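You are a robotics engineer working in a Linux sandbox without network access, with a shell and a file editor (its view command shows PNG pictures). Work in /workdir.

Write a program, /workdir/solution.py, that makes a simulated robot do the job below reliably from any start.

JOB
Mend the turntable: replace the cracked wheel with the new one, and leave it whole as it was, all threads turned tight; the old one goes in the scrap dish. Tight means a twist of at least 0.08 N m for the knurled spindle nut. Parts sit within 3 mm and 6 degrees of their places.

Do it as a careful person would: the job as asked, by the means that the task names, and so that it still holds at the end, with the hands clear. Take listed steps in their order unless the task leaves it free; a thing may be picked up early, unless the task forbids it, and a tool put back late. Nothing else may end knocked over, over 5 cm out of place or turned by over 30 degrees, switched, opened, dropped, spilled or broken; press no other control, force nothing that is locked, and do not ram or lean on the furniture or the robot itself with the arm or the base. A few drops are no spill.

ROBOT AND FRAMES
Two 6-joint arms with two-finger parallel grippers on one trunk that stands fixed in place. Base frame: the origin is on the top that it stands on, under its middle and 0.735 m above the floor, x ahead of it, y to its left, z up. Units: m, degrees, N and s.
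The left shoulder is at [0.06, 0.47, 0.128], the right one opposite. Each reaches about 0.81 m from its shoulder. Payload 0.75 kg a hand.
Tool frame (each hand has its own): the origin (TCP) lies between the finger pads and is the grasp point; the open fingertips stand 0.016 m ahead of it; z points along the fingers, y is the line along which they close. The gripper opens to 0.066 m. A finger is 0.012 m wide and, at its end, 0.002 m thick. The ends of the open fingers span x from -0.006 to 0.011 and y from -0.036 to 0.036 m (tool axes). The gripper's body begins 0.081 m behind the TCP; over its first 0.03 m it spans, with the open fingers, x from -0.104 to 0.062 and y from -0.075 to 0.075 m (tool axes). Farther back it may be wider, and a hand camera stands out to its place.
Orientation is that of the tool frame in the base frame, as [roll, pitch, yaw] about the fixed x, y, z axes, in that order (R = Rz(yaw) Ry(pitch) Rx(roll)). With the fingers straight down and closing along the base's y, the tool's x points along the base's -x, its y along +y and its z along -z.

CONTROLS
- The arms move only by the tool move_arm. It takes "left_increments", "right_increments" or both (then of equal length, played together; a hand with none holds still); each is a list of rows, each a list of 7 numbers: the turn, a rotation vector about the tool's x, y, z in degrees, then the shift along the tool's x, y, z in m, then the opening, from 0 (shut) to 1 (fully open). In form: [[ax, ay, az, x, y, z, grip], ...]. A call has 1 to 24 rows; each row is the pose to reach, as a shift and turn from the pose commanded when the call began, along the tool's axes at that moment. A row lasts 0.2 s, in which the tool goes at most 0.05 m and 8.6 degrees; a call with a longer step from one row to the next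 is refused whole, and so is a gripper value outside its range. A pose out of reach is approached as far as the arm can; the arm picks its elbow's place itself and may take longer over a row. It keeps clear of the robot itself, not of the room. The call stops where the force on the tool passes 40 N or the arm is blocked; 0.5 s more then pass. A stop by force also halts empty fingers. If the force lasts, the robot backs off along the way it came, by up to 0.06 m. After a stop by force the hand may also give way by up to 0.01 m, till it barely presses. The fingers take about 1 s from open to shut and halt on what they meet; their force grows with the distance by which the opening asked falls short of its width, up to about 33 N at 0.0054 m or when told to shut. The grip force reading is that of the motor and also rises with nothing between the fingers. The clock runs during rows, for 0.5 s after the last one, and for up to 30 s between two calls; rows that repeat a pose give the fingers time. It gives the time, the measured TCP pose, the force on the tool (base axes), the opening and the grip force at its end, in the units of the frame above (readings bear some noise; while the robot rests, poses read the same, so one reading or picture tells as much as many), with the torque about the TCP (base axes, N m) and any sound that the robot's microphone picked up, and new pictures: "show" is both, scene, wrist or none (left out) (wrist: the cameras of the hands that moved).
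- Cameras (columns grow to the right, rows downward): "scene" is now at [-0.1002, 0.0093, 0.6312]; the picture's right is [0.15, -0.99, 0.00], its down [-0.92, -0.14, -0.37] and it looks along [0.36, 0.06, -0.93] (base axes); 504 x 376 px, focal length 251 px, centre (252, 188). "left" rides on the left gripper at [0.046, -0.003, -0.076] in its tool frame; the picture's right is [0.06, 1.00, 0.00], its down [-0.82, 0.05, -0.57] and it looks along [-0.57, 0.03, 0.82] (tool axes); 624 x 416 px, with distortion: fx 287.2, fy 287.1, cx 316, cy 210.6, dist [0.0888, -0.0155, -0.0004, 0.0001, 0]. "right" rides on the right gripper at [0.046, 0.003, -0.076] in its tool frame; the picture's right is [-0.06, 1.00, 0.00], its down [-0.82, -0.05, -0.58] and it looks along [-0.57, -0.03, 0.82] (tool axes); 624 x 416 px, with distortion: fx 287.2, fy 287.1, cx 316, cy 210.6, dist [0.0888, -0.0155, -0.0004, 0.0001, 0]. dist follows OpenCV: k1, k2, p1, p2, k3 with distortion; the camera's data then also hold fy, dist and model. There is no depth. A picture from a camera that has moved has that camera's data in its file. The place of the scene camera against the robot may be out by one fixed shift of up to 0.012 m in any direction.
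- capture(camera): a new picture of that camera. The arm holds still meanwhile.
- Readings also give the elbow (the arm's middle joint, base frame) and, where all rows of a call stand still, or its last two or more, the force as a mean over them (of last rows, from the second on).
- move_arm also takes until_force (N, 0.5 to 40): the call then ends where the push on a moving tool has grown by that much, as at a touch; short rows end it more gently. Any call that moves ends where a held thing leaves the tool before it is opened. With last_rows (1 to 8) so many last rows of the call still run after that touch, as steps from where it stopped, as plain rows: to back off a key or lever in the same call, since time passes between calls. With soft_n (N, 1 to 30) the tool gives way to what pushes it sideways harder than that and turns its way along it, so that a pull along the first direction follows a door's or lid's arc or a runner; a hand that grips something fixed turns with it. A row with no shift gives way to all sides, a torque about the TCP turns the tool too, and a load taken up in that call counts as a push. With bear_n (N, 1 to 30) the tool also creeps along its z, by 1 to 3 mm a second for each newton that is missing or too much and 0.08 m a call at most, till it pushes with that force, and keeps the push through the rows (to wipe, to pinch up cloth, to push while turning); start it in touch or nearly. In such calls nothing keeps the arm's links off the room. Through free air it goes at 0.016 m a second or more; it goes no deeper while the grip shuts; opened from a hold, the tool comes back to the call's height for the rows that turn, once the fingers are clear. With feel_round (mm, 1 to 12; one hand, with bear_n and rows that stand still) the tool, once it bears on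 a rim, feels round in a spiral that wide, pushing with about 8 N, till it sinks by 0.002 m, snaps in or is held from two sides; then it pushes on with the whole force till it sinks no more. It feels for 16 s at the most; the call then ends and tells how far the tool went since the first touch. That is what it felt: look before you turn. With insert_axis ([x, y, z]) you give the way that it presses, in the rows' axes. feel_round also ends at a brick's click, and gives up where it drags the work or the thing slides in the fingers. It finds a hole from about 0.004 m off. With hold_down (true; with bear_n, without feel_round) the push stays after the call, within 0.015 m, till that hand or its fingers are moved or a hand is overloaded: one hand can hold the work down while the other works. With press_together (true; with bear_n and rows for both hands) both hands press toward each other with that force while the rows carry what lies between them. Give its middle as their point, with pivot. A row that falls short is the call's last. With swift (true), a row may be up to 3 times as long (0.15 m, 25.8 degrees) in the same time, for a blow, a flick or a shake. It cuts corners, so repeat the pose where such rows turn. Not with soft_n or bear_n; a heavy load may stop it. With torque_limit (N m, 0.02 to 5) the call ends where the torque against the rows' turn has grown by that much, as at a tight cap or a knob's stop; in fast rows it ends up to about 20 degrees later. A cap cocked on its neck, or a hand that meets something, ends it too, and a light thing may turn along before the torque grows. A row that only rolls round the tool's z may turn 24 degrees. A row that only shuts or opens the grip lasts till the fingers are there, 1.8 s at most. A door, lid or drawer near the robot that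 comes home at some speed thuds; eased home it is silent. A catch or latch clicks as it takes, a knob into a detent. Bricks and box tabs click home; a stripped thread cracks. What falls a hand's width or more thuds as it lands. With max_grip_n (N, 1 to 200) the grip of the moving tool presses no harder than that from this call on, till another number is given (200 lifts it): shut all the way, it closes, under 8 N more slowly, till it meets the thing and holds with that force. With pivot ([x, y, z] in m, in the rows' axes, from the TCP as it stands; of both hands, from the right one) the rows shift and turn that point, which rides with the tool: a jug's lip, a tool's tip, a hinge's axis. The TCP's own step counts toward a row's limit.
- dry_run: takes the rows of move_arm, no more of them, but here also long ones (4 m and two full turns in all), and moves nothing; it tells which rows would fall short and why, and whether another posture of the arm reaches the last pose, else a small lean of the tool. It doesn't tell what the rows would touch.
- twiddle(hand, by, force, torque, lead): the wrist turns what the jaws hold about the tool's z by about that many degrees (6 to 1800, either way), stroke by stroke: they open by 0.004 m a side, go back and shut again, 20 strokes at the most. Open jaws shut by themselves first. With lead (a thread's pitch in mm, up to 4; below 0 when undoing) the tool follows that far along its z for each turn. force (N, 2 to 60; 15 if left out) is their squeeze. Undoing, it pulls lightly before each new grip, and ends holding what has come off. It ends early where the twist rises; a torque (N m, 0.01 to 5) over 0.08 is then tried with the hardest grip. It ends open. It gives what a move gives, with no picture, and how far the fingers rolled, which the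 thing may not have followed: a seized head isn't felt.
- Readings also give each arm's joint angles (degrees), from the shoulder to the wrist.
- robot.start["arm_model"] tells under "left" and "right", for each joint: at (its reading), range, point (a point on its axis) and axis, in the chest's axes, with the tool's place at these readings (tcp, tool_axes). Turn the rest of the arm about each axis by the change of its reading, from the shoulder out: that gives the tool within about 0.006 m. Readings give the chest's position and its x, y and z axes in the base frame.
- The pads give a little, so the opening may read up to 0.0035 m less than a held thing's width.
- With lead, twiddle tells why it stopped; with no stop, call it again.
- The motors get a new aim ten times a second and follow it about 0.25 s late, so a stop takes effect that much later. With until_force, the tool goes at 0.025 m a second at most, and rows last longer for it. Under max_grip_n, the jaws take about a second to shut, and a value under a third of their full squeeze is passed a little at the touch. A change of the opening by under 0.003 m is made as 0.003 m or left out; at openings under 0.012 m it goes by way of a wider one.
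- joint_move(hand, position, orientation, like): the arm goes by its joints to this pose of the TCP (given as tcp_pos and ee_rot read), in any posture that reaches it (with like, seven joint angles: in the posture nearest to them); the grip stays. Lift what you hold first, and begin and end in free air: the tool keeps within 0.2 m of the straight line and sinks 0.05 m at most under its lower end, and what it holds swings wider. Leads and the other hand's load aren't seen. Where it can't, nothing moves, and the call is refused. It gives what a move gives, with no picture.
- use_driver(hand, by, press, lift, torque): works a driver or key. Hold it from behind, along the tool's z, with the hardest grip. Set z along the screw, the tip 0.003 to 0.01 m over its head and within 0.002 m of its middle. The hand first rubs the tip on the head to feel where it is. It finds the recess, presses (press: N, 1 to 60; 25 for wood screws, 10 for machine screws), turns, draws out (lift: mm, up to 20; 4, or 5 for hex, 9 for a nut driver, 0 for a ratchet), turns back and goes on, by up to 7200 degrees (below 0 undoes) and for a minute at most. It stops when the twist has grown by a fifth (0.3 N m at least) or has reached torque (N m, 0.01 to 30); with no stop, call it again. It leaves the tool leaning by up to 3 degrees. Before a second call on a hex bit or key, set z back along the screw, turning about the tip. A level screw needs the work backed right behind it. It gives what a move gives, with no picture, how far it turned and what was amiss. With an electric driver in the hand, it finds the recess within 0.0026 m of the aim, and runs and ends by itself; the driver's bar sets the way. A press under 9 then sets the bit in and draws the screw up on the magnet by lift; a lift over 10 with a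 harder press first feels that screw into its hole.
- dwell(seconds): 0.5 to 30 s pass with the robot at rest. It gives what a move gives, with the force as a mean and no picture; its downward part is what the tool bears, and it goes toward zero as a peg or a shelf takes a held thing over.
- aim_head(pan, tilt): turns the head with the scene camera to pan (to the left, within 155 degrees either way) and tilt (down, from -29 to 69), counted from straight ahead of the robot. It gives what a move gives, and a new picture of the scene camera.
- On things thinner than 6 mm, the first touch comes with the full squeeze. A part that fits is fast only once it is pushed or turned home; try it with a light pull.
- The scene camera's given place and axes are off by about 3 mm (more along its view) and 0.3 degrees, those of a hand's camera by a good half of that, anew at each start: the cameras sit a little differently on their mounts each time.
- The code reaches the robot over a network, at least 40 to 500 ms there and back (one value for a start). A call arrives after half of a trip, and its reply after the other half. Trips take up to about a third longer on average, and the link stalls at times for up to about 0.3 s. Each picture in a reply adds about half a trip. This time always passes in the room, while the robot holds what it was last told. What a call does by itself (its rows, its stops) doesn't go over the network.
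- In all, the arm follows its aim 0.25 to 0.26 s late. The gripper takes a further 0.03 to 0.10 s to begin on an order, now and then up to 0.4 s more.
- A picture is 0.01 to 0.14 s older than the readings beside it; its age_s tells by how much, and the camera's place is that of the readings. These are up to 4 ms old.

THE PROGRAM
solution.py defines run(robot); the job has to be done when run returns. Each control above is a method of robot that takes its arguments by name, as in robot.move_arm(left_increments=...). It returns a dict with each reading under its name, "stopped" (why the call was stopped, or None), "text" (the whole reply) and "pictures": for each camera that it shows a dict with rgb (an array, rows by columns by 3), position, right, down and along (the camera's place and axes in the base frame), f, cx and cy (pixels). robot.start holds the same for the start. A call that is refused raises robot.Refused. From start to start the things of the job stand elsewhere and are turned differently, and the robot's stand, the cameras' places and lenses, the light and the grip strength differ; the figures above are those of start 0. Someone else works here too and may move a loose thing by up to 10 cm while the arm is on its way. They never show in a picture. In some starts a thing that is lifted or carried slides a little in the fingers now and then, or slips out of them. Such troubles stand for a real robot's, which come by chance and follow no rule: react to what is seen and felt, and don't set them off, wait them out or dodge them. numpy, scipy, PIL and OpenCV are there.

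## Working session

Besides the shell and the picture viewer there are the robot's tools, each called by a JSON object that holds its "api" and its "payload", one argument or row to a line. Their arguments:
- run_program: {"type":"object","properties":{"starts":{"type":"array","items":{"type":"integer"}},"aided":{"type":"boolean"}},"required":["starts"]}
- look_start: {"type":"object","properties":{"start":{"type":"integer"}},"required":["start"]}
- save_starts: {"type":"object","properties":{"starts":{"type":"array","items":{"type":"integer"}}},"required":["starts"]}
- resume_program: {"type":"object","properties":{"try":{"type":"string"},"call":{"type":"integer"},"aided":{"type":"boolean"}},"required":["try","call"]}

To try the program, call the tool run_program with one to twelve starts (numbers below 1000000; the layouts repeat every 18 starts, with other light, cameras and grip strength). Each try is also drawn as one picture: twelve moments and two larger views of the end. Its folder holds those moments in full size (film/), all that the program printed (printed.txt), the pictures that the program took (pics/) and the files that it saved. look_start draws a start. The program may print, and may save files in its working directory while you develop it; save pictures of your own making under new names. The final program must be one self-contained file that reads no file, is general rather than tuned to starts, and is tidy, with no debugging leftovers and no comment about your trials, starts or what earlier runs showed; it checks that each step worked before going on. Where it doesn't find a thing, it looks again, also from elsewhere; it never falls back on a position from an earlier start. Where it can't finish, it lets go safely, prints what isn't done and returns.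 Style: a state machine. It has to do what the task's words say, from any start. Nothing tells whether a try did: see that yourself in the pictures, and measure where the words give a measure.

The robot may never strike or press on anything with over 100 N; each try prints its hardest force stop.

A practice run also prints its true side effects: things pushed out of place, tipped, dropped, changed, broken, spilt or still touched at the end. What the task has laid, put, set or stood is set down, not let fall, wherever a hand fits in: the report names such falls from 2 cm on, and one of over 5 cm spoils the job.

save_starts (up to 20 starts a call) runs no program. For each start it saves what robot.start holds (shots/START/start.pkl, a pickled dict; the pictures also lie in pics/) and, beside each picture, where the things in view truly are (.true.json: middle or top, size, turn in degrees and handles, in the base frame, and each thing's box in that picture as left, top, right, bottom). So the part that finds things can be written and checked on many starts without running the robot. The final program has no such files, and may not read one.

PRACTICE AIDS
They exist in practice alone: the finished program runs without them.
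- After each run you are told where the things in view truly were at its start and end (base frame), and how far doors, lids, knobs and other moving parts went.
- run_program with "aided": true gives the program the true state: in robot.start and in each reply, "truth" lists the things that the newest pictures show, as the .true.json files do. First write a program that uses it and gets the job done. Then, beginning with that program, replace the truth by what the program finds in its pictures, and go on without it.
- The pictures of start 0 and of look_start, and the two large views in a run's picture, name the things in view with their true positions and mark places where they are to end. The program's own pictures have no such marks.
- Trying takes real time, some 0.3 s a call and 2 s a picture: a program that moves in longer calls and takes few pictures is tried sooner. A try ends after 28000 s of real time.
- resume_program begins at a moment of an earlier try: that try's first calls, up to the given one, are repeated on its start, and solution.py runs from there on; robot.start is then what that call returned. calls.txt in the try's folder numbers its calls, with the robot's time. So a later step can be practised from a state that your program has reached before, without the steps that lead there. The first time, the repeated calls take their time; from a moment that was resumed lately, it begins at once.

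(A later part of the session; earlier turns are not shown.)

View /workdir/v/a.png

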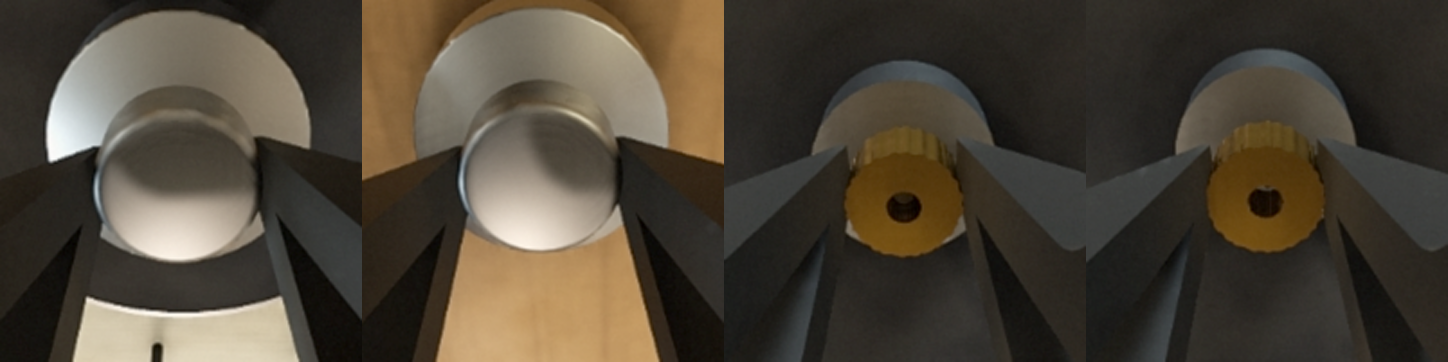

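```bash
cd /workdir && ls && wc -l src/*.py && cat src/a_core.py src/b_vision.py
```

```text
__pycache__
ba0.pkl
build.py
devlib.py
dv.py
e1.py
e2.py
e3.py
e4.py
e5.py
e6.py
e7.py
fit0.py
kin.py
lib0.py
mont.py
mount.pkl
pics
runs
shots
solution.py
src
start0
t1.py
t2.py
t3.py
t4.py
t5.py
t6.py
t7.py
t8.py
t9.py
tracing.py
v
vis0.py
   97 src/a_core.py
  243 src/b_vision.py
  188 src/c_arm.py
   51 src/d_parts.py
  213 src/e_job.py
  132 src/f_states.py
  924 total
import cv2
import numpy as np
from scipy.linalg import block_diag
from scipy.spatial.transform import Rotation

# ---------------------------------------------------------------- poses

DOWN = np.diag([-1.0, 1.0, -1.0])


def turn(vector):
    """Rotation matrix of a rotation vector."""
    return cv2.Rodrigues(np.radians(np.asarray(vector, float)))[0]


def turn_vector(matrix):
    return Rotation.from_matrix(matrix).as_rotvec(degrees=True)


def frame(position, axes=np.eye(3)):
    pose = np.eye(4)
    pose[:3, :3], pose[:3, 3] = axes, position
    return pose


def upright(position, yaw=0.0):
    return frame(position, turn([0, 0, yaw]))


def pointing_down(position, yaw, lean=0.0):
    """Tool pose with the fingers down; with lean they point that much further along the camera's view."""
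    return frame(position, turn([0, 0, yaw]) @ turn([0, -lean, 0]) @ DOWN)


def nudge(pose, change):
    """The pose shifted by change[:3] and turned about its own origin by change[3:], both in base axes."""
    return frame(pose[:3, 3] + change[:3], turn(change[3:]) @ pose[:3, :3])


def shifted(pose, x=0.0, y=0.0, z=0.0):
    return frame(pose[:3, 3] + [x, y, z], pose[:3, :3])


def gap(start, end):
    """The nudge that takes start to end."""
    return np.r_[end[:3, 3] - start[:3, 3], turn_vector(end[:3, :3] @ start[:3, :3].T)]


def carry(pose, points):
    return np.asarray(points, float) @ pose[:3, :3].T + pose[:3, 3]


def yaw_of(pose):
    return np.degrees(np.arctan2(-pose[0, 1], pose[1, 1]))


def length(vector):
    return float(np.linalg.norm(vector))


invert = np.linalg.inv

# ---------------------------------------------------------------- kinematics

LINKS = np.array([[0, 0, 0], [0, 0, 0], [59.55, 0, 300], [0, 0, 200], [0, 0, 100], [0, 0, 104.7]])
JOINT_LOW = np.array([-175, -104, 2, -175, -105, -175])
JOINT_HIGH = np.array([175, 70, 178, 175, 126, 175])


def forward(side, joints):
    """Tool pose and Jacobian (per degree) of the left (side 1) or right (side -1) arm."""
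    point, axes = np.array([60.0, 470.0 * side, 128.0]), np.eye(3)
    points, hinges = [], []
    for link, hinge, angle in zip(LINKS, np.array([[0, 0, -side], [0, 1, 0]])[[0, 1, 1, 0, 1, 0]], joints):
        point = point + axes @ link
        points.append(point)
        hinges.append(axes @ hinge)
        axes = axes @ turn(hinge * angle)
    tcp = point + 95 * axes[:, 2]
    hinges = np.array(hinges)
    return frame(tcp, axes), np.vstack([np.radians(np.cross(hinges, tcp - points)).T, hinges.T])


def inverse(side, pose, joints):
    """The joint angles near the given ones that bring the tool to the pose, or as near as it gets."""
    joints = np.array(joints, float)
    weight = np.array([1, 1, 1, 3, 3, 3.0])
    for _ in range(60):
        now, jacobian = forward(side, joints)
        jacobian = jacobian * weight[:, None]
        step = np.linalg.solve(jacobian.T @ jacobian + 1e-3 * np.eye(6), jacobian.T @ (weight * gap(now, pose)))
        size = np.abs(step).max()
        joints += step * min(1, 20 / (size + 1e-9))
        if size < 1e-3:
            break
    return joints

# ---------------------------------------------------------------- seeing

# What changes across an edge.  The tints are blurred, so they serve to tell things apart, not to measure.
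LIGHT, ANY, YELLOW, RED = range(4)


class Shape:
    """The edges of a thing in its own frame, and the upright cylinders that may hide them."""

    def __init__(self):
        self.points, self.along, self.rising, self.facing = np.zeros((4, 0, 3))
        self.channel = np.zeros(0, int)
        self.solids = []

    def add(self, points, along, rising, channel, facing=0.0):
        self.points = np.vstack([self.points, points])
        self.along = np.vstack([self.along, np.broadcast_to(along, points.shape)])
        self.rising = np.vstack([self.rising, np.broadcast_to(rising, points.shape)])
        self.facing = np.vstack([self.facing, np.broadcast_to(facing, points.shape)])
        self.channel = np.r_[self.channel, np.broadcast_to(channel, len(points))]
        return self

    def ring(self, radius, z, inward, channel=LIGHT, count=40, centre=(0, 0), half=0):
        """A level circle, across which the channel rises inward (1) or outward (-1).

        With half, only its side near the eye (1) or far from it (-1) counts."""
        angle = np.linspace(0, 2 * np.pi, count, endpoint=False)
        out = np.c_[np.cos(angle), np.sin(angle), 0 * angle]
        return self.add([*centre, z] + radius * out, np.cross([0, 0, 1], out), -inward * out, channel, half * out)

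    def barrel(self, radius, bottom, top, inward, channel=LIGHT, count=40, centre=(0, 0)):
        """The outline of an upright cylinder."""
        self.ring(radius, top, inward, channel, count, centre, half=-1)
        self.ring(radius, bottom, inward, channel, count, centre, half=1)
        return self.solid(radius - 1.5, bottom, top, centre)

    def line(self, start, end, rising, channel=LIGHT, count=30):
        start, span = np.array(start, float), np.subtract(end, start)
        share = (np.arange(count)[:, None] + 0.5) / count
        return self.add(start + share * span, span / length(span), np.array(rising, float), channel)

    def rectangle(self, x0, x1, y0, y1, z, inward, channel=LIGHT, count=30):
        for x, sign in ((x0, inward), (x1, -inward)):
            self.line([x, y0, z], [x, y1, z], [sign, 0, 0], channel, count)
        for y, sign in ((y0, inward), (y1, -inward)):
            self.line([x0, y, z], [x1, y, z], [0, sign, 0], channel, count)
        return self

    def solid(self, radius, bottom, top, centre=(0, 0)):
        self.solids.append((*centre, radius, bottom, top))
        return self

    def join(self, other, at=(0, 0, 0)):
        x, y, z = at
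        self.solids += [(a + x, b + y, r, low + z, high + z) for a, b, r, low, high in other.solids]
        return self.add(other.points + at, other.along, other.rising, other.channel, other.facing)

    def seen_from(self, eye):
        return (((eye - self.points) * self.facing).sum(1) >= 0) & ~self.covers(self.points, eye, margin=1)

    def covers(self, points, eye, margin=0.0):
        """Which of the points (in this shape's frame) its solids hide from the eye."""
        hidden = np.zeros(len(points), bool)
        ray = eye - points
        for x, y, radius, bottom, top in self.solids:
            ends = np.clip((np.array([[bottom], [top - 0.6]]) - points[:, 2]) / (ray[:, 2] + 1e-9), 0, 1)
            first, last = ends.min(0), ends.max(0)
            offset = points[:, :2] - [x, y]
            share = np.clip(-(offset * ray[:, :2]).sum(1) / ((ray[:, :2] ** 2).sum(1) + 1e-9), first, last)
            miss = np.linalg.norm(offset + share[:, None] * ray[:, :2], axis=1)
            hidden |= (miss < radius + margin) & (last > first)
        return hidden


# Corners of a finger in the tool frame, with y counted from its gripping face.
FINGER = np.array([[8.2, 0.14, 15.84], [-1.7, -0.19, 14.96], [-22.1, 5.56, -40], [14.8, 17.96, -20]])


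def finger_shape(opening):
    shape = Shape()
    for side in (-1, 1):
        a, b, c, d = (FINGER + [0, opening / 2, 0]) * [1, side, 1]
        shape.line(a + 0.15 * (b - a), a + 0.85 * (b - a), [0, -side, 0], count=8)
        shape.line(b + 0.05 * (c - b), c, [0, -side, 0], count=25)
        shape.line(a + 0.05 * (d - a), a + 0.8 * (d - a), [1, 0, 1], count=20)
    return shape


def behind_fingers(points, opening, eye, margin=0.025):
    """Which of the points the fingers hide from the eye (all in the tool frame)."""
    def slopes(p):
        return np.c_[eye[0] - p[:, 0], p[:, 1] - eye[1]] / np.maximum(p[:, 2] - eye[2], 0.1)[:, None]

    down, across = slopes(points).T
    hidden = np.zeros(len(points), bool)
    for side in (-1, 1):
        a, b, c, d = (FINGER + [0, opening / 2, 0]) * [1, side, 1]
        edge = slopes(np.array([a, b, c, c + 0.4 * (c - b), d])) * [1, side]
        hidden |= ((side * across > np.interp(down, edge[:4, 0], edge[:4, 1]) - margin)
                   & (down > np.interp(side * across, edge[[0, 4], 1], edge[[0, 4], 0]) - margin))
    return hidden


def camera_pose(picture):
    axes = np.array([picture["right"], picture["down"], picture["along"]]).T
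    return frame(1000 * np.array(picture["position"]), Rotation.from_matrix(axes).as_matrix())


class View:
    """A picture with the pose of what carries its camera (tool) and the camera's mount on that."""

    def __init__(self, picture, tool, mount=np.eye(4), opening=None, load=None):
        self.picture, self.tool, self.mount, self.opening, self.load = picture, tool, mount, opening, load
        rgb = picture["rgb"].astype(np.float32)
        red, green, blue = np.moveaxis(rgb, 2, 0)
        self.size = np.array(rgb.shape[1::-1])
        tints = [np.maximum(tint, 0) / (rgb.max(2) + 20) + 0.1
                 for tint in (np.minimum(red, 1.25 * green) - blue, red - 1.6 * green)]
        self.colours, self.tints = rgb + 10, np.dstack(tints)

    def project(self, points, thing, tool=None):
        """Pixels of points given in the frame of a thing."""
        seen = carry(invert((self.tool if tool is None else tool) @ self.mount) @ thing, points)
        flat = seen[..., :2] / np.maximum(seen[..., 2:], 1.0)
        spread = np.minimum((flat ** 2).sum(-1, keepdims=True), 2.5)
        k1, k2 = self.picture.get("dist", (0, 0))[:2]
        focal = [self.picture["f"], self.picture.get("fy", self.picture["f"])]
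        return flat * (1 + k1 * spread + k2 * spread ** 2) * focal + [self.picture["cx"], self.picture["cy"]]

    def shows(self, points, thing, tool=None):
        """Which of the points lie in the picture, clear of the fingers and of what they hold."""
        tool = self.tool if tool is None else tool
        pixels = self.project(points, thing, tool)
        clear = ((pixels > 3) & (pixels < self.size - 4)).all(1)
        in_tool, eye = carry(invert(tool) @ thing, points), self.mount[:3, 3]
        if self.opening is not None:
            clear &= ~behind_fingers(in_tool, self.opening, eye)
        if self.load is not None:
            shape, held = self.load
            clear &= ~shape.covers(carry(invert(held), in_tool), carry(invert(held), eye), margin=3)
        return clear

    def eye(self, thing, tool=None):
        return (invert(thing) @ (self.tool if tool is None else tool) @ self.mount)[:3, 3]

    def sample(self, pixels, channel):
        """Three values at each of the pixels (points, any, 2): the colour, or the point's own channel."""
        colours, tints = (cv2.remap(image, pixels.astype(np.float32), None, cv2.INTER_LINEAR,
                                    borderMode=cv2.BORDER_REPLICATE) for image in (self.colours, self.tints))
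        return np.choose(channel[:, None, None], [colours[..., 1:2], colours, tints[..., :1], tints[..., 1:]])

    @staticmethod
    def rise(change, channel):
        return np.where(channel[:, None] == ANY, np.sqrt((change ** 2).mean(2)), change[..., 0])

    def scan(self, shape, thing, radius, step):
        """Slide the shape about on its level; return the best pose and its score (up to 1)."""
        grid = np.arange(-(radius // step), radius // step + 1) * step
        shifts = np.array([[x, y, 0] for x in grid for y in grid if np.hypot(x, y) <= radius], float)
        keep = shape.seen_from(self.eye(thing))
        points = carry(thing, shape.points[keep])[:, None] + shifts
        across = (step * shape.rising[keep] @ thing[:3, :3].T)[:, None]
        high, low = (self.sample(self.project(points + side, np.eye(4)), shape.channel[keep])
                     for side in (across, -across))
        votes = np.tanh(5 * self.rise((high - low) / (high + low), shape.channel[keep]))
        shown = self.shows(points.reshape(-1, 3), np.eye(4)).reshape(votes.shape)
        scores = (votes * shown).sum(0) / np.maximum(shown.sum(0), 0.6 * len(votes))
        best = scores.argmax()
        return shifted(thing, *shifts[best]), float(scores[best])

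    def edges(self, shape, thing, tool, reach):
        """Seek each visible edge point within reach pixels across its edge."""
        keep = np.flatnonzero(self.shows(shape.points, thing, tool) & shape.seen_from(self.eye(thing, tool))
                              & (shape.channel <= ANY))
        if not len(keep):
            return keep, np.zeros((0, 2)), np.zeros((0, 2)), 0
        points, channel = shape.points[keep], shape.channel[keep]
        pixels = self.project(points, thing, tool)
        along = self.project(points + 0.1 * shape.along[keep], thing, tool) - pixels
        along /= np.linalg.norm(along, axis=1, keepdims=True) + 1e-12
        normal = along[:, ::-1] * [1, -1]
        rising = self.project(points + 0.1 * shape.rising[keep], thing, tool) - pixels
        normal *= np.sign((rising * normal).sum(1, keepdims=True))
        steps = np.arange(-reach - 1.5, reach + 1.6, 0.5)
        line = pixels[:, None] + steps[:, None] * normal[:, None]
        values = sum(self.sample(line + k * along[:, None], channel) for k in (-1, 0, 1)) / 3
        high, low, steps = values[:, 4:], values[:, :-4], steps[2:-2]
        slope, contrast = self.rise(high - low, channel), self.rise((high - low) / (high + low), channel)
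        peak = np.zeros(slope.shape, bool)
        peak[:, 1:-1] = (slope[:, 1:-1] >= slope[:, :-2]) & (slope[:, 1:-1] > slope[:, 2:])
        best = np.where(peak, contrast * np.exp(-0.6 * (steps / reach) ** 2), 0).argmax(1).clip(1, len(steps) - 2)
        row = np.arange(len(best))
        before, top, after = slope[row, best - 1], slope[row, best], slope[row, best + 1]
        offset = steps[best] + 0.25 * (before - after) / np.minimum(before - 2 * top + after, -1e-6)
        found = peak[row, best] & (contrast[row, best] > 0.06)
        return keep[found], (pixels + offset[:, None] * normal)[found], normal[found], len(keep)

    def fit(self, shape, thing, prior, reaches, start=None):
        """Nudges of the tool and the thing (12 numbers) that lay the shape on its edges in the picture.

        Returns them, their covariance and the share of the visible edge points that agree."""
        change = np.zeros(12) if start is None else np.array(start, float)
        belief = invert(prior)
        known, share = belief, 0.0

        def poses(x):
            return nudge(thing, x[6:]), nudge(self.tool, x[:6])

        for reach in reaches:
            found, pixels, normal, visible = self.edges(shape, *poses(change), reach)
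            points = shape.points[found]
            if len(points) < 8:
                return change, prior, 0.0

            def misses(x):
                return ((self.project(points, *poses(x)) - pixels) * normal).sum(1)

            miss = misses(change)
            jacobian = np.array([misses(change + 0.01 * unit) - miss for unit in np.eye(12)]).T / 0.01
            step = np.zeros(12)
            for width in (0.5, 0.3, 0.2, 0.15, 0.15):
                weight = 4 / (1 + ((miss + jacobian @ step) / max(width * reach, 0.4)) ** 2) ** 2
                known = belief + jacobian.T @ (weight[:, None] * jacobian)
                step = -np.linalg.solve(known, jacobian.T @ (weight * miss) + belief @ change)
            change = change + step
            share = (np.abs(misses(change)) < 0.7).sum() / max(visible, 0.2 * len(shape.points))
        return change, invert(known), share


def spread(*sigmas):
    return np.diag(np.square(sigmas, dtype=float))


FIXED = spread(*[1e-3] * 6)


def fit_mount(picture, tool, opening):
    """The camera's true place on its hand, from where the fingers show in its picture."""
    mount = invert(tool) @ camera_pose(picture)
    prior = block_diag(spread(1.7, 1.7, 1.7, 0.18, 0.18, 0.18), FIXED)
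    change, _, share = View(picture, mount).fit(finger_shape(opening), np.eye(4), prior, (22, 14, 8, 4, 2))
    return nudge(mount, change[:6]), share
```

```bash
cd /workdir && cat src/c_arm.py src/d_parts.py
```

```text
# ---------------------------------------------------------------- moving

FULL_OPENING = 66.0


class Trouble(Exception):
    """A step did not work out."""


class Arm:
    """One arm, steered by the best estimate of where its tool truly is.

    Its joints stick: each trails its aim by one angle when it moves up and by another when it moves down.
    These lags are learnt on the way and added to the aims."""

    def __init__(self, robot, name):
        self.robot, self.name, self.side = robot, name, 1 if name == "left" else -1
        self.offsets = np.zeros(6)
        self.local = np.zeros(6)
        self.trim = np.zeros(6)
        self.opening, self.squeeze = FULL_OPENING, 200
        self.read(robot.start)
        self.aim = self.joints.copy()
        self.load = None
        self.mount, self.mount_share = None, -1.0
        self.learn_mount(robot.start["pictures"][name])

    def read(self, reply):
        axes = Rotation.from_euler("xyz", reply[self.name + "_ee_rot"], degrees=True).as_matrix()
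        self.reading = frame(1000 * np.array(reply[self.name + "_tcp_pos"]), axes)
        self.joints = inverse(self.side, self.reading, np.delete(reply[self.name + "_joint angles"], 2))
        self.width = 1000 * reply[self.name + "_grip_width"]
        self.force = np.array(reply[self.name + "_ft_force"])
        self.torque = np.array(reply[self.name + "_torque"])

    @property
    def pose(self):
        return nudge(forward(self.side, self.joints + self.offsets)[0], self.local)

    def joints_for(self, pose, near):
        return inverse(self.side, nudge(pose, -self.local), near + self.offsets) - self.offsets

    def posture(self, pose):
        """Rough joint angles of the working posture (elbow up, fingers down) at a pose."""
        bearing = np.degrees(np.arctan2(470 - self.side * pose[1, 3], pose[0, 3] - 60))
        return np.array([bearing, 0, 80, 0, 100, (bearing + self.side * yaw_of(pose) + 180) % 360 - 180])

    def learn_mount(self, picture):
        mount, share = fit_mount(picture, self.reading, self.width)
        if share > self.mount_share:
            self.mount, self.mount_share = mount, share

    def view(self):
        picture = self.robot.capture(camera=self.name)["pictures"][self.name]
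        if self.mount_share < 0.9 and self.width > FULL_OPENING - 1:
            self.learn_mount(picture)
        return View(picture, self.pose, self.mount, self.width, self.load)

    def swing(self, pose):
        """Go to a pose by the joints, which also tells exactly what the arm is aiming at."""
        self.aim = self.joints_for(pose, self.posture(pose))
        goal = forward(self.side, self.aim)[0]
        self.read(self.robot.joint_move(
            hand=self.name, position=(goal[:3, 3] / 1000).tolist(), like=np.insert(self.aim, 2, 0).tolist(),
            orientation=Rotation.from_matrix(goal[:3, :3]).as_euler("xyz", degrees=True).tolist()))

    def play(self, aims, **options):
        """Run through joint aims; return why the robot stopped early, if it did."""
        for first in range(0, len(aims), 24):
            part = aims[first:first + 24]
            origin = invert(forward(self.side, self.aim)[0])
            steps = [origin @ forward(self.side, aim)[0] for aim in part]
            rows = [[*turn_vector(step[:3, :3]), *step[:3, 3] / 1000, self.opening / FULL_OPENING] for step in steps]
            reply = self.robot.move_arm(**{self.name + "_increments": np.round(rows, 6).tolist()},
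                                        max_grip_n=self.squeeze, **options)
            self.read(reply)
            self.aim = part[-1]
            if reply["stopped"]:
                self.aim = self.joints.copy()
                return reply["stopped"]
        return None

    def lag(self, joints, ways):
        """How far the joints trail their aims after moving up (1) or down (-1); 0 is the middle of the slack."""
        x, y = forward(self.side, joints)[0][:2, 3]
        reach = np.hypot(x - 60, y - 470 * self.side) / 500 - 0.75
        middle = np.array([0, 1.05 + 1.5 * reach, 0.38, 0, 0, 0])
        slack = np.array([0.16, 1.0 + 0.9 * reach, 0.51, 0.1, 0.28, 0.22])
        return middle + self.trim - ways * slack

    def aims_along(self, path):
        """Aims for a path of joint angles, and the way each joint last moves on it."""
        aims, before, ways = [], self.joints, np.zeros(6)
        for joints in path:
            moving = np.abs(joints - before) > 0.04
            ways = np.where(moving, np.sign(joints - before), ways)
            before = np.where(moving, joints, before)
            aims.append(joints - self.lag(joints, ways))
        return aims, ways

    def learn_lag(self, ways, travel):
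        lag = self.joints - self.aim
        slack = self.lag(self.joints, np.ones(6)), self.lag(self.joints, -np.ones(6))
        surprise = lag - np.where(ways * travel > 0.05, self.lag(self.joints, ways), lag.clip(*slack))
        self.trim += surprise * np.clip(np.abs(surprise), 0.2, 0.7)

    def move(self, *goals, step=25.0, free=True, **options):
        """Go straight through the poses, easing in and out.  Not free: the tool may meet something."""
        poses, path = [self.pose, *goals], [self.joints]
        for start, end in zip(poses, poses[1:]):
            change = gap(start, end)
            count = int(np.ceil(1.4 * max(length(change[:3]) / step, length(change[3:]) / 6.5, 0.1)))
            for share in np.arange(1, count + 1) / count:
                eased = share - 0.4 * np.sin(2 * np.pi * share) / (2 * np.pi)
                path.append(self.joints_for(nudge(start, eased * change), path[-1]))
        aims, ways = self.aims_along(path[1:])
        stopped = self.play(aims, **options)
        if stopped:
            raise Trouble(f"the {self.name} arm was stopped: {stopped}")
        if free:
            self.learn_lag(ways, self.joints - path[0])

    def settle(self, goal, within=0.5, height=1.0, tries=10):
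        """Go to the pose and correct until the readings agree with it."""
        for _ in range(tries):
            miss = gap(self.pose, goal)
            if length(miss[:2]) < within and abs(miss[2]) < height and length(miss[3:]) < 0.6:
                return
            self.move(goal)

    def grip(self, opening, squeeze=None):
        """Set the fingers while the joints rest in the middle of their slack."""
        self.opening, self.squeeze = opening, squeeze or self.squeeze
        self.play([self.joints - self.lag(self.joints, 0)])

    def roll(self, angle, rise=0.0, step=20.0, **options):
        """Turn the wrist clockwise as seen from above, while the tool rises; return why it stopped early."""
        count = int(np.ceil(abs(angle) / step))
        change = self.joints_for(shifted(self.pose, z=rise), self.joints) - self.joints
        change[5] -= self.side * angle
        first = self.joints - self.lag(self.joints, np.sign(change) * (np.abs(change) > 0.04))
        return self.play([first + change * k / count for k in range(count + 1)], **options)


class Survey:
    """Joint offsets of both arms and the turntable's place, refined with every picture (a Kalman filter)."""

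    LOCAL = spread(0.8, 0.8, 0.8, 0.25, 0.25, 0.25)

    def __init__(self, arms):
        self.slots = {arm.name: slice(6 * k, 6 * k + 6) for k, arm in enumerate(arms)}
        self.arms, self.calibrated = arms, set()
        self.deck = None
        self.doubt = spread(*[2.0] * 12, *[1e-3] * 6)

    def place_deck(self, pose, sigma, yaw_sigma):
        self.deck = pose
        self.doubt = block_diag(self.doubt[:12, :12], spread(sigma, sigma, 0.05, 0.01, 0.01, yaw_sigma))

    def deck_touched(self):
        self.doubt[12:, 12:] += spread(1, 1, 0, 0, 0, 0.5)

    def fit(self, arm, view, shape, moved=None):
        """Fit the turntable in a hand's picture, perhaps far from where it was thought to be; None if that fails."""
        doubt, start, reaches = self.doubt.copy(), None, (8, 4, 2)
        seen = np.zeros((12, 18))
        seen[:6, self.slots[arm.name]] = forward(arm.side, arm.joints + arm.offsets)[1]
        seen[6:, 12:] = np.eye(6)
        if moved is not None:
            start, reaches = np.r_[np.zeros(6), moved], (24, 16, 10, 5, 2)
            if arm.name in self.calibrated:
                doubt[12:, 12:] += spread(50, 50, 0, 0, 0, 10)
        prior = seen @ doubt @ seen.T + block_diag(self.LOCAL, FIXED)
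        change, covariance, share = view.fit(shape, self.deck, prior, reaches, start)
        self.last = (share, change)
        if share < 0.6:
            return None
        gain = doubt @ seen.T @ invert(prior)
        step = gain @ change
        self.doubt = doubt - gain @ (prior - covariance) @ gain.T + spread(*[0.03] * 12, *[0] * 6)
        for each in self.arms:
            each.offsets = each.offsets + step[self.slots[each.name]]
        self.deck = nudge(self.deck, step[12:])
        self.calibrated.add(arm.name)
        view.tool = nudge(view.tool, change[:6])
        arm.local = gap(forward(arm.side, arm.joints + arm.offsets)[0], view.tool)
        return share

# ---------------------------------------------------------------- the things

PLATE = 52.0
PIN = (37.2, -46.8)
MOTOR = (10.55, -46.8)
TIP = 15.8
PITCH = 1.0
THREAD = 6.0


class Part:
    """A round part.  Its frame lies in the middle of its foot, and its seat is given in the turntable's frame.

    It is pinched at the given height, where it is width wide; entry is how far above its seat it meets its pin."""

    def __init__(self, name, radius, height, width, pinch, seat, entry, shape):
        self.name, self.radius, self.height, self.width, self.pinch = name, radius, height, width, pinch
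        self.seat, self.entry, self.shape = np.array(seat, float), entry, shape
        self.seated = True
        self.pose = None


def plate_shape(count=50):
    """The turntable's frame lies on the table under the spindle, with x toward the tone arm."""
    return Shape().rectangle(-99, 169, -99, 99, PLATE, 1, count=count)


def drive_shape():
    return (Shape().barrel(10.9, PLATE, 53.6, -1, centre=MOTOR).solid(3, 54, 69, MOTOR)
            .barrel(13, PLATE, 76.2, -1, ANY).solid(4, 76, 106))


def wheel(name, brass):
    shape = Shape().barrel(22.1, 0, 9, 1, ANY, 60).ring(14.1, 9, 1, ANY).ring(14.1, 9, 1 if brass else -1, YELLOW)
    return Part(name, 22, 9, 43.5, 2.0, (*PIN, 59.1), 17, shape)


def make_parts():
    weight = (Shape().ring(26, 16.5, 1, ANY, 60).ring(14.7, 33.2, 1, ANY, 16)
              .solid(24, 0, 16).solid(13.5, 16, 33))
    nut = (Shape().ring(10.9, 12, 1, ANY).ring(10.9, 12, 1, YELLOW, 30).ring(3.2, 12, -1, count=16)
           .solid(10, 0, 12))
    platter = (Shape().ring(84, 27.4, -1, count=100).ring(19, 40, 1)
               .solid(88, 0, 26).solid(17.5, 26, 40))
    clip = Shape().barrel(8.1, 0, 10, 1, ANY, 30).barrel(8.1, 0, 10, 1, YELLOW, 30)
    return (Part("record weight", 26, 34, 29.5, 19.5, (0, 0, 100.4), 12, weight),
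            Part("spindle nut", 11, 12, 21, 2.5, (0, 0, 100.4), THREAD, nut),
            Part("platter", 88, 40, 37, 29.5, (0, 0, 60.4), 26, platter),
            Part("axle clip", 8, 10, 15.5, 2.0, (*PIN, 68.3), 7.7, clip),
            wheel("cracked wheel", False), wheel("new wheel", True))
```

```bash
cd /workdir && cat src/e_job.py src/f_states.py
```

```text
# ---------------------------------------------------------------- the job

RESTING = spread(6, 6, 0.8, 0.2, 0.2, 0.01)


class Job:
    def __init__(self, robot):
        self.robot = robot
        self.right, self.left = Arm(robot, "right"), Arm(robot, "left")
        self.survey = Survey([self.right, self.left])
        self.parts = make_parts()
        self.weight, self.nut, self.platter, self.clip, self.old, self.new = self.parts
        self.new.seated = False
        self.dish = None

    # ---- where things are

    def on_deck(self, u, v, z):
        return self.survey.deck @ frame([u, v, z])

    def place_of(self, part):
        return self.on_deck(*part.seat) if part.seated else part.pose

    def deck_shape(self):
        shape = plate_shape()
        if self.platter.seated:
            shape.join(self.platter.shape, self.platter.seat)
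            if self.weight.seated:
                return shape.join(self.weight.shape, self.weight.seat)
            return shape.solid(11, 100, 118) if self.nut.seated else shape
        shape.join(drive_shape())
        for part in (self.clip, self.old, self.new):
            if part.seated:
                shape.solid(part.radius, part.seat[2], part.seat[2] + part.height, PIN)
        return shape

    def scene_view(self):
        picture = self.robot.capture(camera="scene")["pictures"]["scene"]
        return View(picture, camera_pose(picture))

    def find_deck(self, view):
        disc = Shape().ring(85, 87, -1, count=30).ring(26, 117, 1, count=10)
        centre = view.scan(disc, upright([200, -50, 0]), 360, 6)[0][:3, 3]
        outline = plate_shape(12).solid(88, 60, 87)
        turned = max((view.scan(outline, upright(centre, yaw), 4, 4) for yaw in range(0, 360, 3)), key=lambda s: s[1])
        deck = upright(centre, yaw_of(turned[0]))
        prior = block_diag(spread(0.1, 0.1, 7, 0.3, 0.3, 0.3), spread(10, 10, 0.01, 0.01, 0.01, 4))
        change, _, share = view.fit(self.deck_shape(), deck, prior, (5, 3, 2))
        if share < 0.5:
            raise Trouble("the turntable is not in view")
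        self.survey.place_deck(upright(deck[:3, 3] + change[6:9], yaw_of(deck) + change[11]), 6, 1)

    def find_dish(self, view):
        outline = Shape().rectangle(-55, 55, -50, 50, 14, 1, RED, 8)
        dish, _ = view.scan(Shape().ring(54, 14, 1, RED, 24), upright([150, 100, 0]), 400, 12)
        dish, score = max((view.scan(outline, upright(dish[:3, 3], yaw), 16, 4) for yaw in range(-180, 0, 6)),
                          key=lambda s: s[1])
        if score < 0.7:
            raise Trouble("the scrap dish is not in view")
        self.dish = dish

    def look(self, arm):
        """A picture of the hand's camera; near the turntable it also tells where the hand truly is."""
        view = arm.view()
        if length((view.tool - self.on_deck(35, 0, 0))[:2, 3]) < 230:
            shape = self.deck_shape()
            if self.survey.fit(arm, view, shape) is None:
                for radius, step in ((20, 3), (120, 5)):
                    found, _ = view.scan(shape, self.survey.deck, radius, step)
                    if self.survey.fit(arm, view, shape, moved=gap(self.survey.deck, found)):
                        break
        return view

    def spot(self, view, part, guess, radius):
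        """The part's pose, if it stands upright within the radius of the guess."""
        found, score = view.scan(part.shape, guess, radius, max(1.5, part.radius / 20, radius / 60))
        prior = block_diag(FIXED, RESTING)
        change, _, share = view.fit(part.shape, found, prior, (6, 3, 2))
        self.seen = (score, share, change[6:])
        return nudge(found, change[6:]) if score > 0.45 and share > 0.55 else None

    def see_load(self, arm, view, part):
        """Measure how the part lies in the fingers."""
        held = arm.load[1]
        bare = View(view.picture, np.eye(4), arm.mount, arm.width)
        for tilt in (4, 0.2):
            prior = block_diag(FIXED, spread(3, 0.7, 3, min(tilt, 1), tilt, 0.01))
            change, _, share = bare.fit(part.shape, held, prior, (12, 6, 3, 2))
            if length(change[9:]) > 2.5:
                break
        self.seen = (0, share, change[6:])
        if share < 0.4:
            raise Trouble(f"the {part.name} does not sit well in the fingers")
        arm.load = (part.shape, nudge(held, change[6:]))

    # ---- going about

    def travel(self, arm, goal):
        """Up, across and down to the goal, no higher than the things on the way call for."""
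        start, hang, radius = arm.pose, TIP, 60
        if arm.load:
            hang, radius = max(TIP, arm.load[1][2, 3]), max(60, arm.load[0].solids[0][2] + 15)
        way = carry(invert(self.on_deck(35, 0, 0)), np.linspace(start[:3, 3], goal[:3, 3], 30))
        crosses = (np.abs(way[:, :2]) < [140 + radius, 105 + radius]).all(1).any()
        top = (134 if self.weight.seated else 118 if self.nut.seated else 108) if crosses else 40
        level = top + 12 + hang
        if length((goal - start)[:2, 3]) < 12:
            return arm.move(goal)
        corners = [shifted(pose, z=level - pose[2, 3]) for pose in (start, goal) if pose[2, 3] < level - 2]
        arm.move(*corners, goal, step=15 if arm.load else 25)

    def park(self, arm):
        self.travel(arm, pointing_down([290, 330 * arm.side, 190], -90 * arm.side))

    def approach(self, arm, place, yaw=None):
        """Yaw and lean with which the arm works at a place: upright if it reaches that far."""
        if yaw is None:
            yaw = yaw_of(self.survey.deck) if arm is self.right else -90
        for lean in range(0, 45, 5):
            above = pointing_down([*place[:2, 3], max(place[2, 3] + 50, 145)], yaw, lean)
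            joints = arm.joints_for(above, arm.posture(above))
            if joints[2] > 36 and length(gap(forward(arm.side, joints + arm.offsets)[0], above)) < 5:
                return yaw, lean
        raise Trouble(f"the {arm.name} arm does not reach that far")

    def grasp(self, part, place, yaw, lean=0):
        """The tool's pose that pinches the part standing at a place."""
        ahead = 0.5 if part is self.nut else 2.5
        pinch = place[:3, 3] + [0, 0, part.pinch + 5 * np.sin(np.radians(lean))]
        return pointing_down(pinch, yaw, lean) @ frame([-ahead, 0, -TIP])

    def holding_at(self, arm, place, yaw):
        """The tool's pose that brings its load upright to a place."""
        held = arm.load[1]
        spin = yaw - yaw_of(upright([0, 0, 0]) @ invert(held))
        return upright(place[:3, 3], spin) @ invert(held)

    # ---- handling

    def locate(self, arm, part, yaw=None):
        """Hover over the part with open fingers; return the pose that grasps it."""
        place = self.place_of(part)
        for _ in range(5):
            way = self.approach(arm, place, yaw)
            self.travel(arm, shifted(self.grasp(part, place, *way), z=part.height - part.pinch + 14))
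            view = self.look(arm)
            guess = self.place_of(part) if part.seated else place
            found = self.spot(view, part, guess, 6 if part.seated else 30)
            if found is None:
                raise Trouble(f"the {part.name} is not where it was")
            part.pose = found
            if length((found - place)[:2, 3]) < 8:
                return self.grasp(part, found, *way)
            place = found
        raise Trouble(f"the {part.name} does not stay in view")

    def close_on(self, arm, part, place):
        arm.grip(0, 200)
        if abs(arm.width - part.width) > 3:
            raise Trouble(f"the fingers closed to {arm.width:.0f} mm on the {part.name}")
        arm.load = (part.shape, invert(arm.pose) @ place)

    def pick(self, arm, part, yaw=None):
        goal = self.locate(arm, part, yaw)
        arm.move(goal)
        arm.settle(goal, within=0.8)
        self.close_on(arm, part, part.pose)
        self.lift(arm, part)

    def lift(self, arm, part):
        """Draw the gripped part straight up, off its pin if it is on one."""
        start = arm.pose
        self.survey.deck_touched()
        for pull in np.arange(4, 17, 1.5):
            arm.move(shifted(start, z=pull), free=False)
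            if arm.pose[2, 3] > start[2, 3] + max(1.5, pull - 3.5):
                break
        else:
            raise Trouble(f"the {part.name} does not come off")
        arm.move(shifted(start, z=(part.entry if part.seated else 4) + 8), step=8)
        part.seated = False
        self.see_load(arm, self.look(arm), part)

    def lower(self, arm, goal, below=8.0):
        """Lower the tool in small steps until its load rests on something; return how far above the goal."""
        for depth in np.arange(0, below, 1.5):
            arm.move(shifted(goal, z=-depth), free=False)
            if arm.pose[2, 3] > goal[2, 3] - depth + 1.3:
                break
        return arm.pose[2, 3] - goal[2, 3]

    def let_go(self, arm, part):
        part.pose = upright((arm.pose @ arm.load[1])[:3, 3])
        arm.load = None
        arm.grip(min(part.width + 12, FULL_OPENING))
        arm.trim[:] = 0
        arm.move(shifted(arm.pose, z=part.height - part.pinch + 14))
        arm.grip(FULL_OPENING)

    def put(self, arm, part, place, yaw=None):
        """Set the load down on a level surface and see that it stands there."""
        yaw, lean = self.approach(arm, place, yaw)
        self.travel(arm, shifted(self.holding_at(arm, place, yaw), z=12))
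        self.see_load(arm, self.look(arm), part)
        goal = self.holding_at(arm, place, yaw)
        arm.move(shifted(goal, z=3))
        self.lower(arm, goal)
        self.let_go(arm, part)
        found = self.spot(self.look(arm), part, place, 15)
        if found is None:
            raise Trouble(f"the {part.name} is not where it was set down")
        part.pose = found

    def slide_on(self, arm, part, depth=4.0):
        """Bring the load over its pin and start it on; return the tool's pose with the part home."""
        yaw = yaw_of(self.survey.deck)
        self.travel(arm, shifted(self.holding_at(arm, self.on_deck(*part.seat), yaw), z=part.entry + 6))
        for attempt in range(12):
            if attempt % 2 == 0:
                self.see_load(arm, self.look(arm), part)
            side = 0.35 * np.sqrt(max(attempt - 1, 0)) * np.array([np.cos(2.4 * attempt), np.sin(2.4 * attempt)])
            home = shifted(self.holding_at(arm, self.on_deck(*part.seat), yaw), *side)
            arm.settle(shifted(home, z=part.entry + 2.5), within=0.45)
            self.survey.deck_touched()
            arm.move(shifted(home, z=part.entry - depth), step=2.5, free=False)
            if arm.pose[2, 3] < home[2, 3] + part.entry - depth + 2:
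                return shifted(home, *(arm.pose - home)[:2, 3])
            arm.move(shifted(home, z=part.entry + 3))
        raise Trouble(f"the {part.name} does not go on")

    def check_seated(self, arm, part):
        view = self.look(arm)
        found = self.spot(view, part, self.on_deck(*part.seat), 4)
        if found is None or length((found - self.on_deck(*part.seat))[:3, 3]) > 2:
            raise Trouble(f"the {part.name} is not home")

    def mount(self, part):
        arm = self.right
        self.pick(arm, part)
        home = self.slide_on(arm, part)
        arm.move(shifted(home, z=2), step=4, free=False)
        self.lower(arm, home)
        self.let_go(arm, part)
        part.seated = True
        self.check_seated(arm, part)

    def nut_rise(self, view):
        """How far the nut stands above the hub."""
        prior = block_diag(FIXED, spread(0.3, 0.3, 3, 0.2, 0.2, 0.01))
        change, _, share = view.fit(self.nut.shape, self.on_deck(0, 0, self.nut.seat[2] + self.rise), prior, (6, 3, 2))
        self.seen = (0, share, change[6:])
        if share < 0.5:
            raise Trouble("the nut is not seen on the spindle")
        self.rise += change[8]
        return self.rise

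    def grip_nut(self, wrist, squeeze):
        """Swing the open fingers back to a wrist angle and take the nut on the wrist's axis."""
        arm = self.right
        arm.grip(self.nut.width + 12)
        arm.roll(wrist - arm.joints[5])
        goal = self.grasp(self.nut, self.on_deck(0, 0, self.nut.seat[2] + self.rise), yaw_of(arm.pose))
        arm.settle(goal, within=0.7)
        arm.grip(0, squeeze)
        if abs(arm.width - self.nut.width) > 3:
            raise Trouble("the fingers missed the nut")
        self.survey.deck_touched()

    # ---- the states; each returns the next

    def survey_table(self):
        for arm in (self.left, self.right):
            arm.swing(pointing_down([290, 330 * arm.side, 250], -90 * arm.side))
        view = self.scene_view()
        self.find_deck(view)
        self.find_dish(view)
        self.new.pose, score = view.scan(self.new.shape, upright([200, 150, 12]), 300, 3)
        for arm, views in ((self.right, ((-30, 0, 230, 0), (0, 20, 200, -45), (0, 0, 200, 45))),
                           (self.left, ((200, 0, 220, 0), (160, 0, 190, 25)))):
            for u, v, z, spin in views:
                place = self.on_deck(u, v, z - 50)
                self.travel(arm, pointing_down(self.on_deck(u, v, z)[:3, 3], *self.approach(arm, place, spin - 90 * arm.side)))
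                self.look(arm)
            if arm.name not in self.survey.calibrated:
                raise Trouble(f"the {arm.name} hand does not see the turntable")
            if arm is self.right:
                self.park(arm)
        self.park(self.left)
        return "remove_weight"

    def remove_weight(self):
        self.pick(self.right, self.weight)
        self.put(self.right, self.weight, upright([0, -285, 0]), 90)
        return "remove_nut"

    def remove_nut(self):
        arm, nut = self.right, self.nut
        self.rise = 0.0
        arm.move(self.locate(arm, nut))
        for _ in range(14):
            self.grip_nut(150, 200)
            arm.roll(-300, rise=PITCH * 300 / 360)
            before = self.rise
            self.nut_rise(self.look(arm))
            if self.rise > THREAD - 0.1 or (self.rise > THREAD - 1 and self.rise < before + 0.3):
                break
        else:
            raise Trouble("the nut does not come undone")
        arm.roll(yaw_of(arm.pose) - 90 + 360 * (yaw_of(arm.pose) < 90))
        arm.load = (nut.shape, invert(arm.pose) @ self.on_deck(0, 0, nut.seat[2] + self.rise))
        self.lift(arm, nut)
        self.put(arm, nut, upright([10, -205, 0]), 90)
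        return "remove_platter"

    def remove_platter(self):
        self.pick(self.right, self.platter)
        self.put(self.right, self.platter, upright([265, -470, 0]), 90)
        return "remove_clip"

    def remove_clip(self):
        self.pick(self.right, self.clip)
        self.put(self.right, self.clip, self.on_deck(-50, 0, PLATE))
        return "remove_old_wheel"

    def remove_old_wheel(self):
        self.pick(self.right, self.old)
        self.put(self.right, self.old, self.on_deck(80, 5, PLATE))
        self.park(self.right)
        return "scrap_old_wheel"

    def scrap_old_wheel(self):
        self.pick(self.left, self.old)
        self.put(self.left, self.old, shifted(self.dish, z=4))
        return "fetch_new_wheel"

    def fetch_new_wheel(self):
        self.pick(self.left, self.new)
        self.put(self.left, self.new, self.on_deck(80, 5, PLATE))
        self.park(self.left)
        return "fit_new_wheel"

    def fit_new_wheel(self):
        self.mount(self.new)
        return "fit_clip"
```

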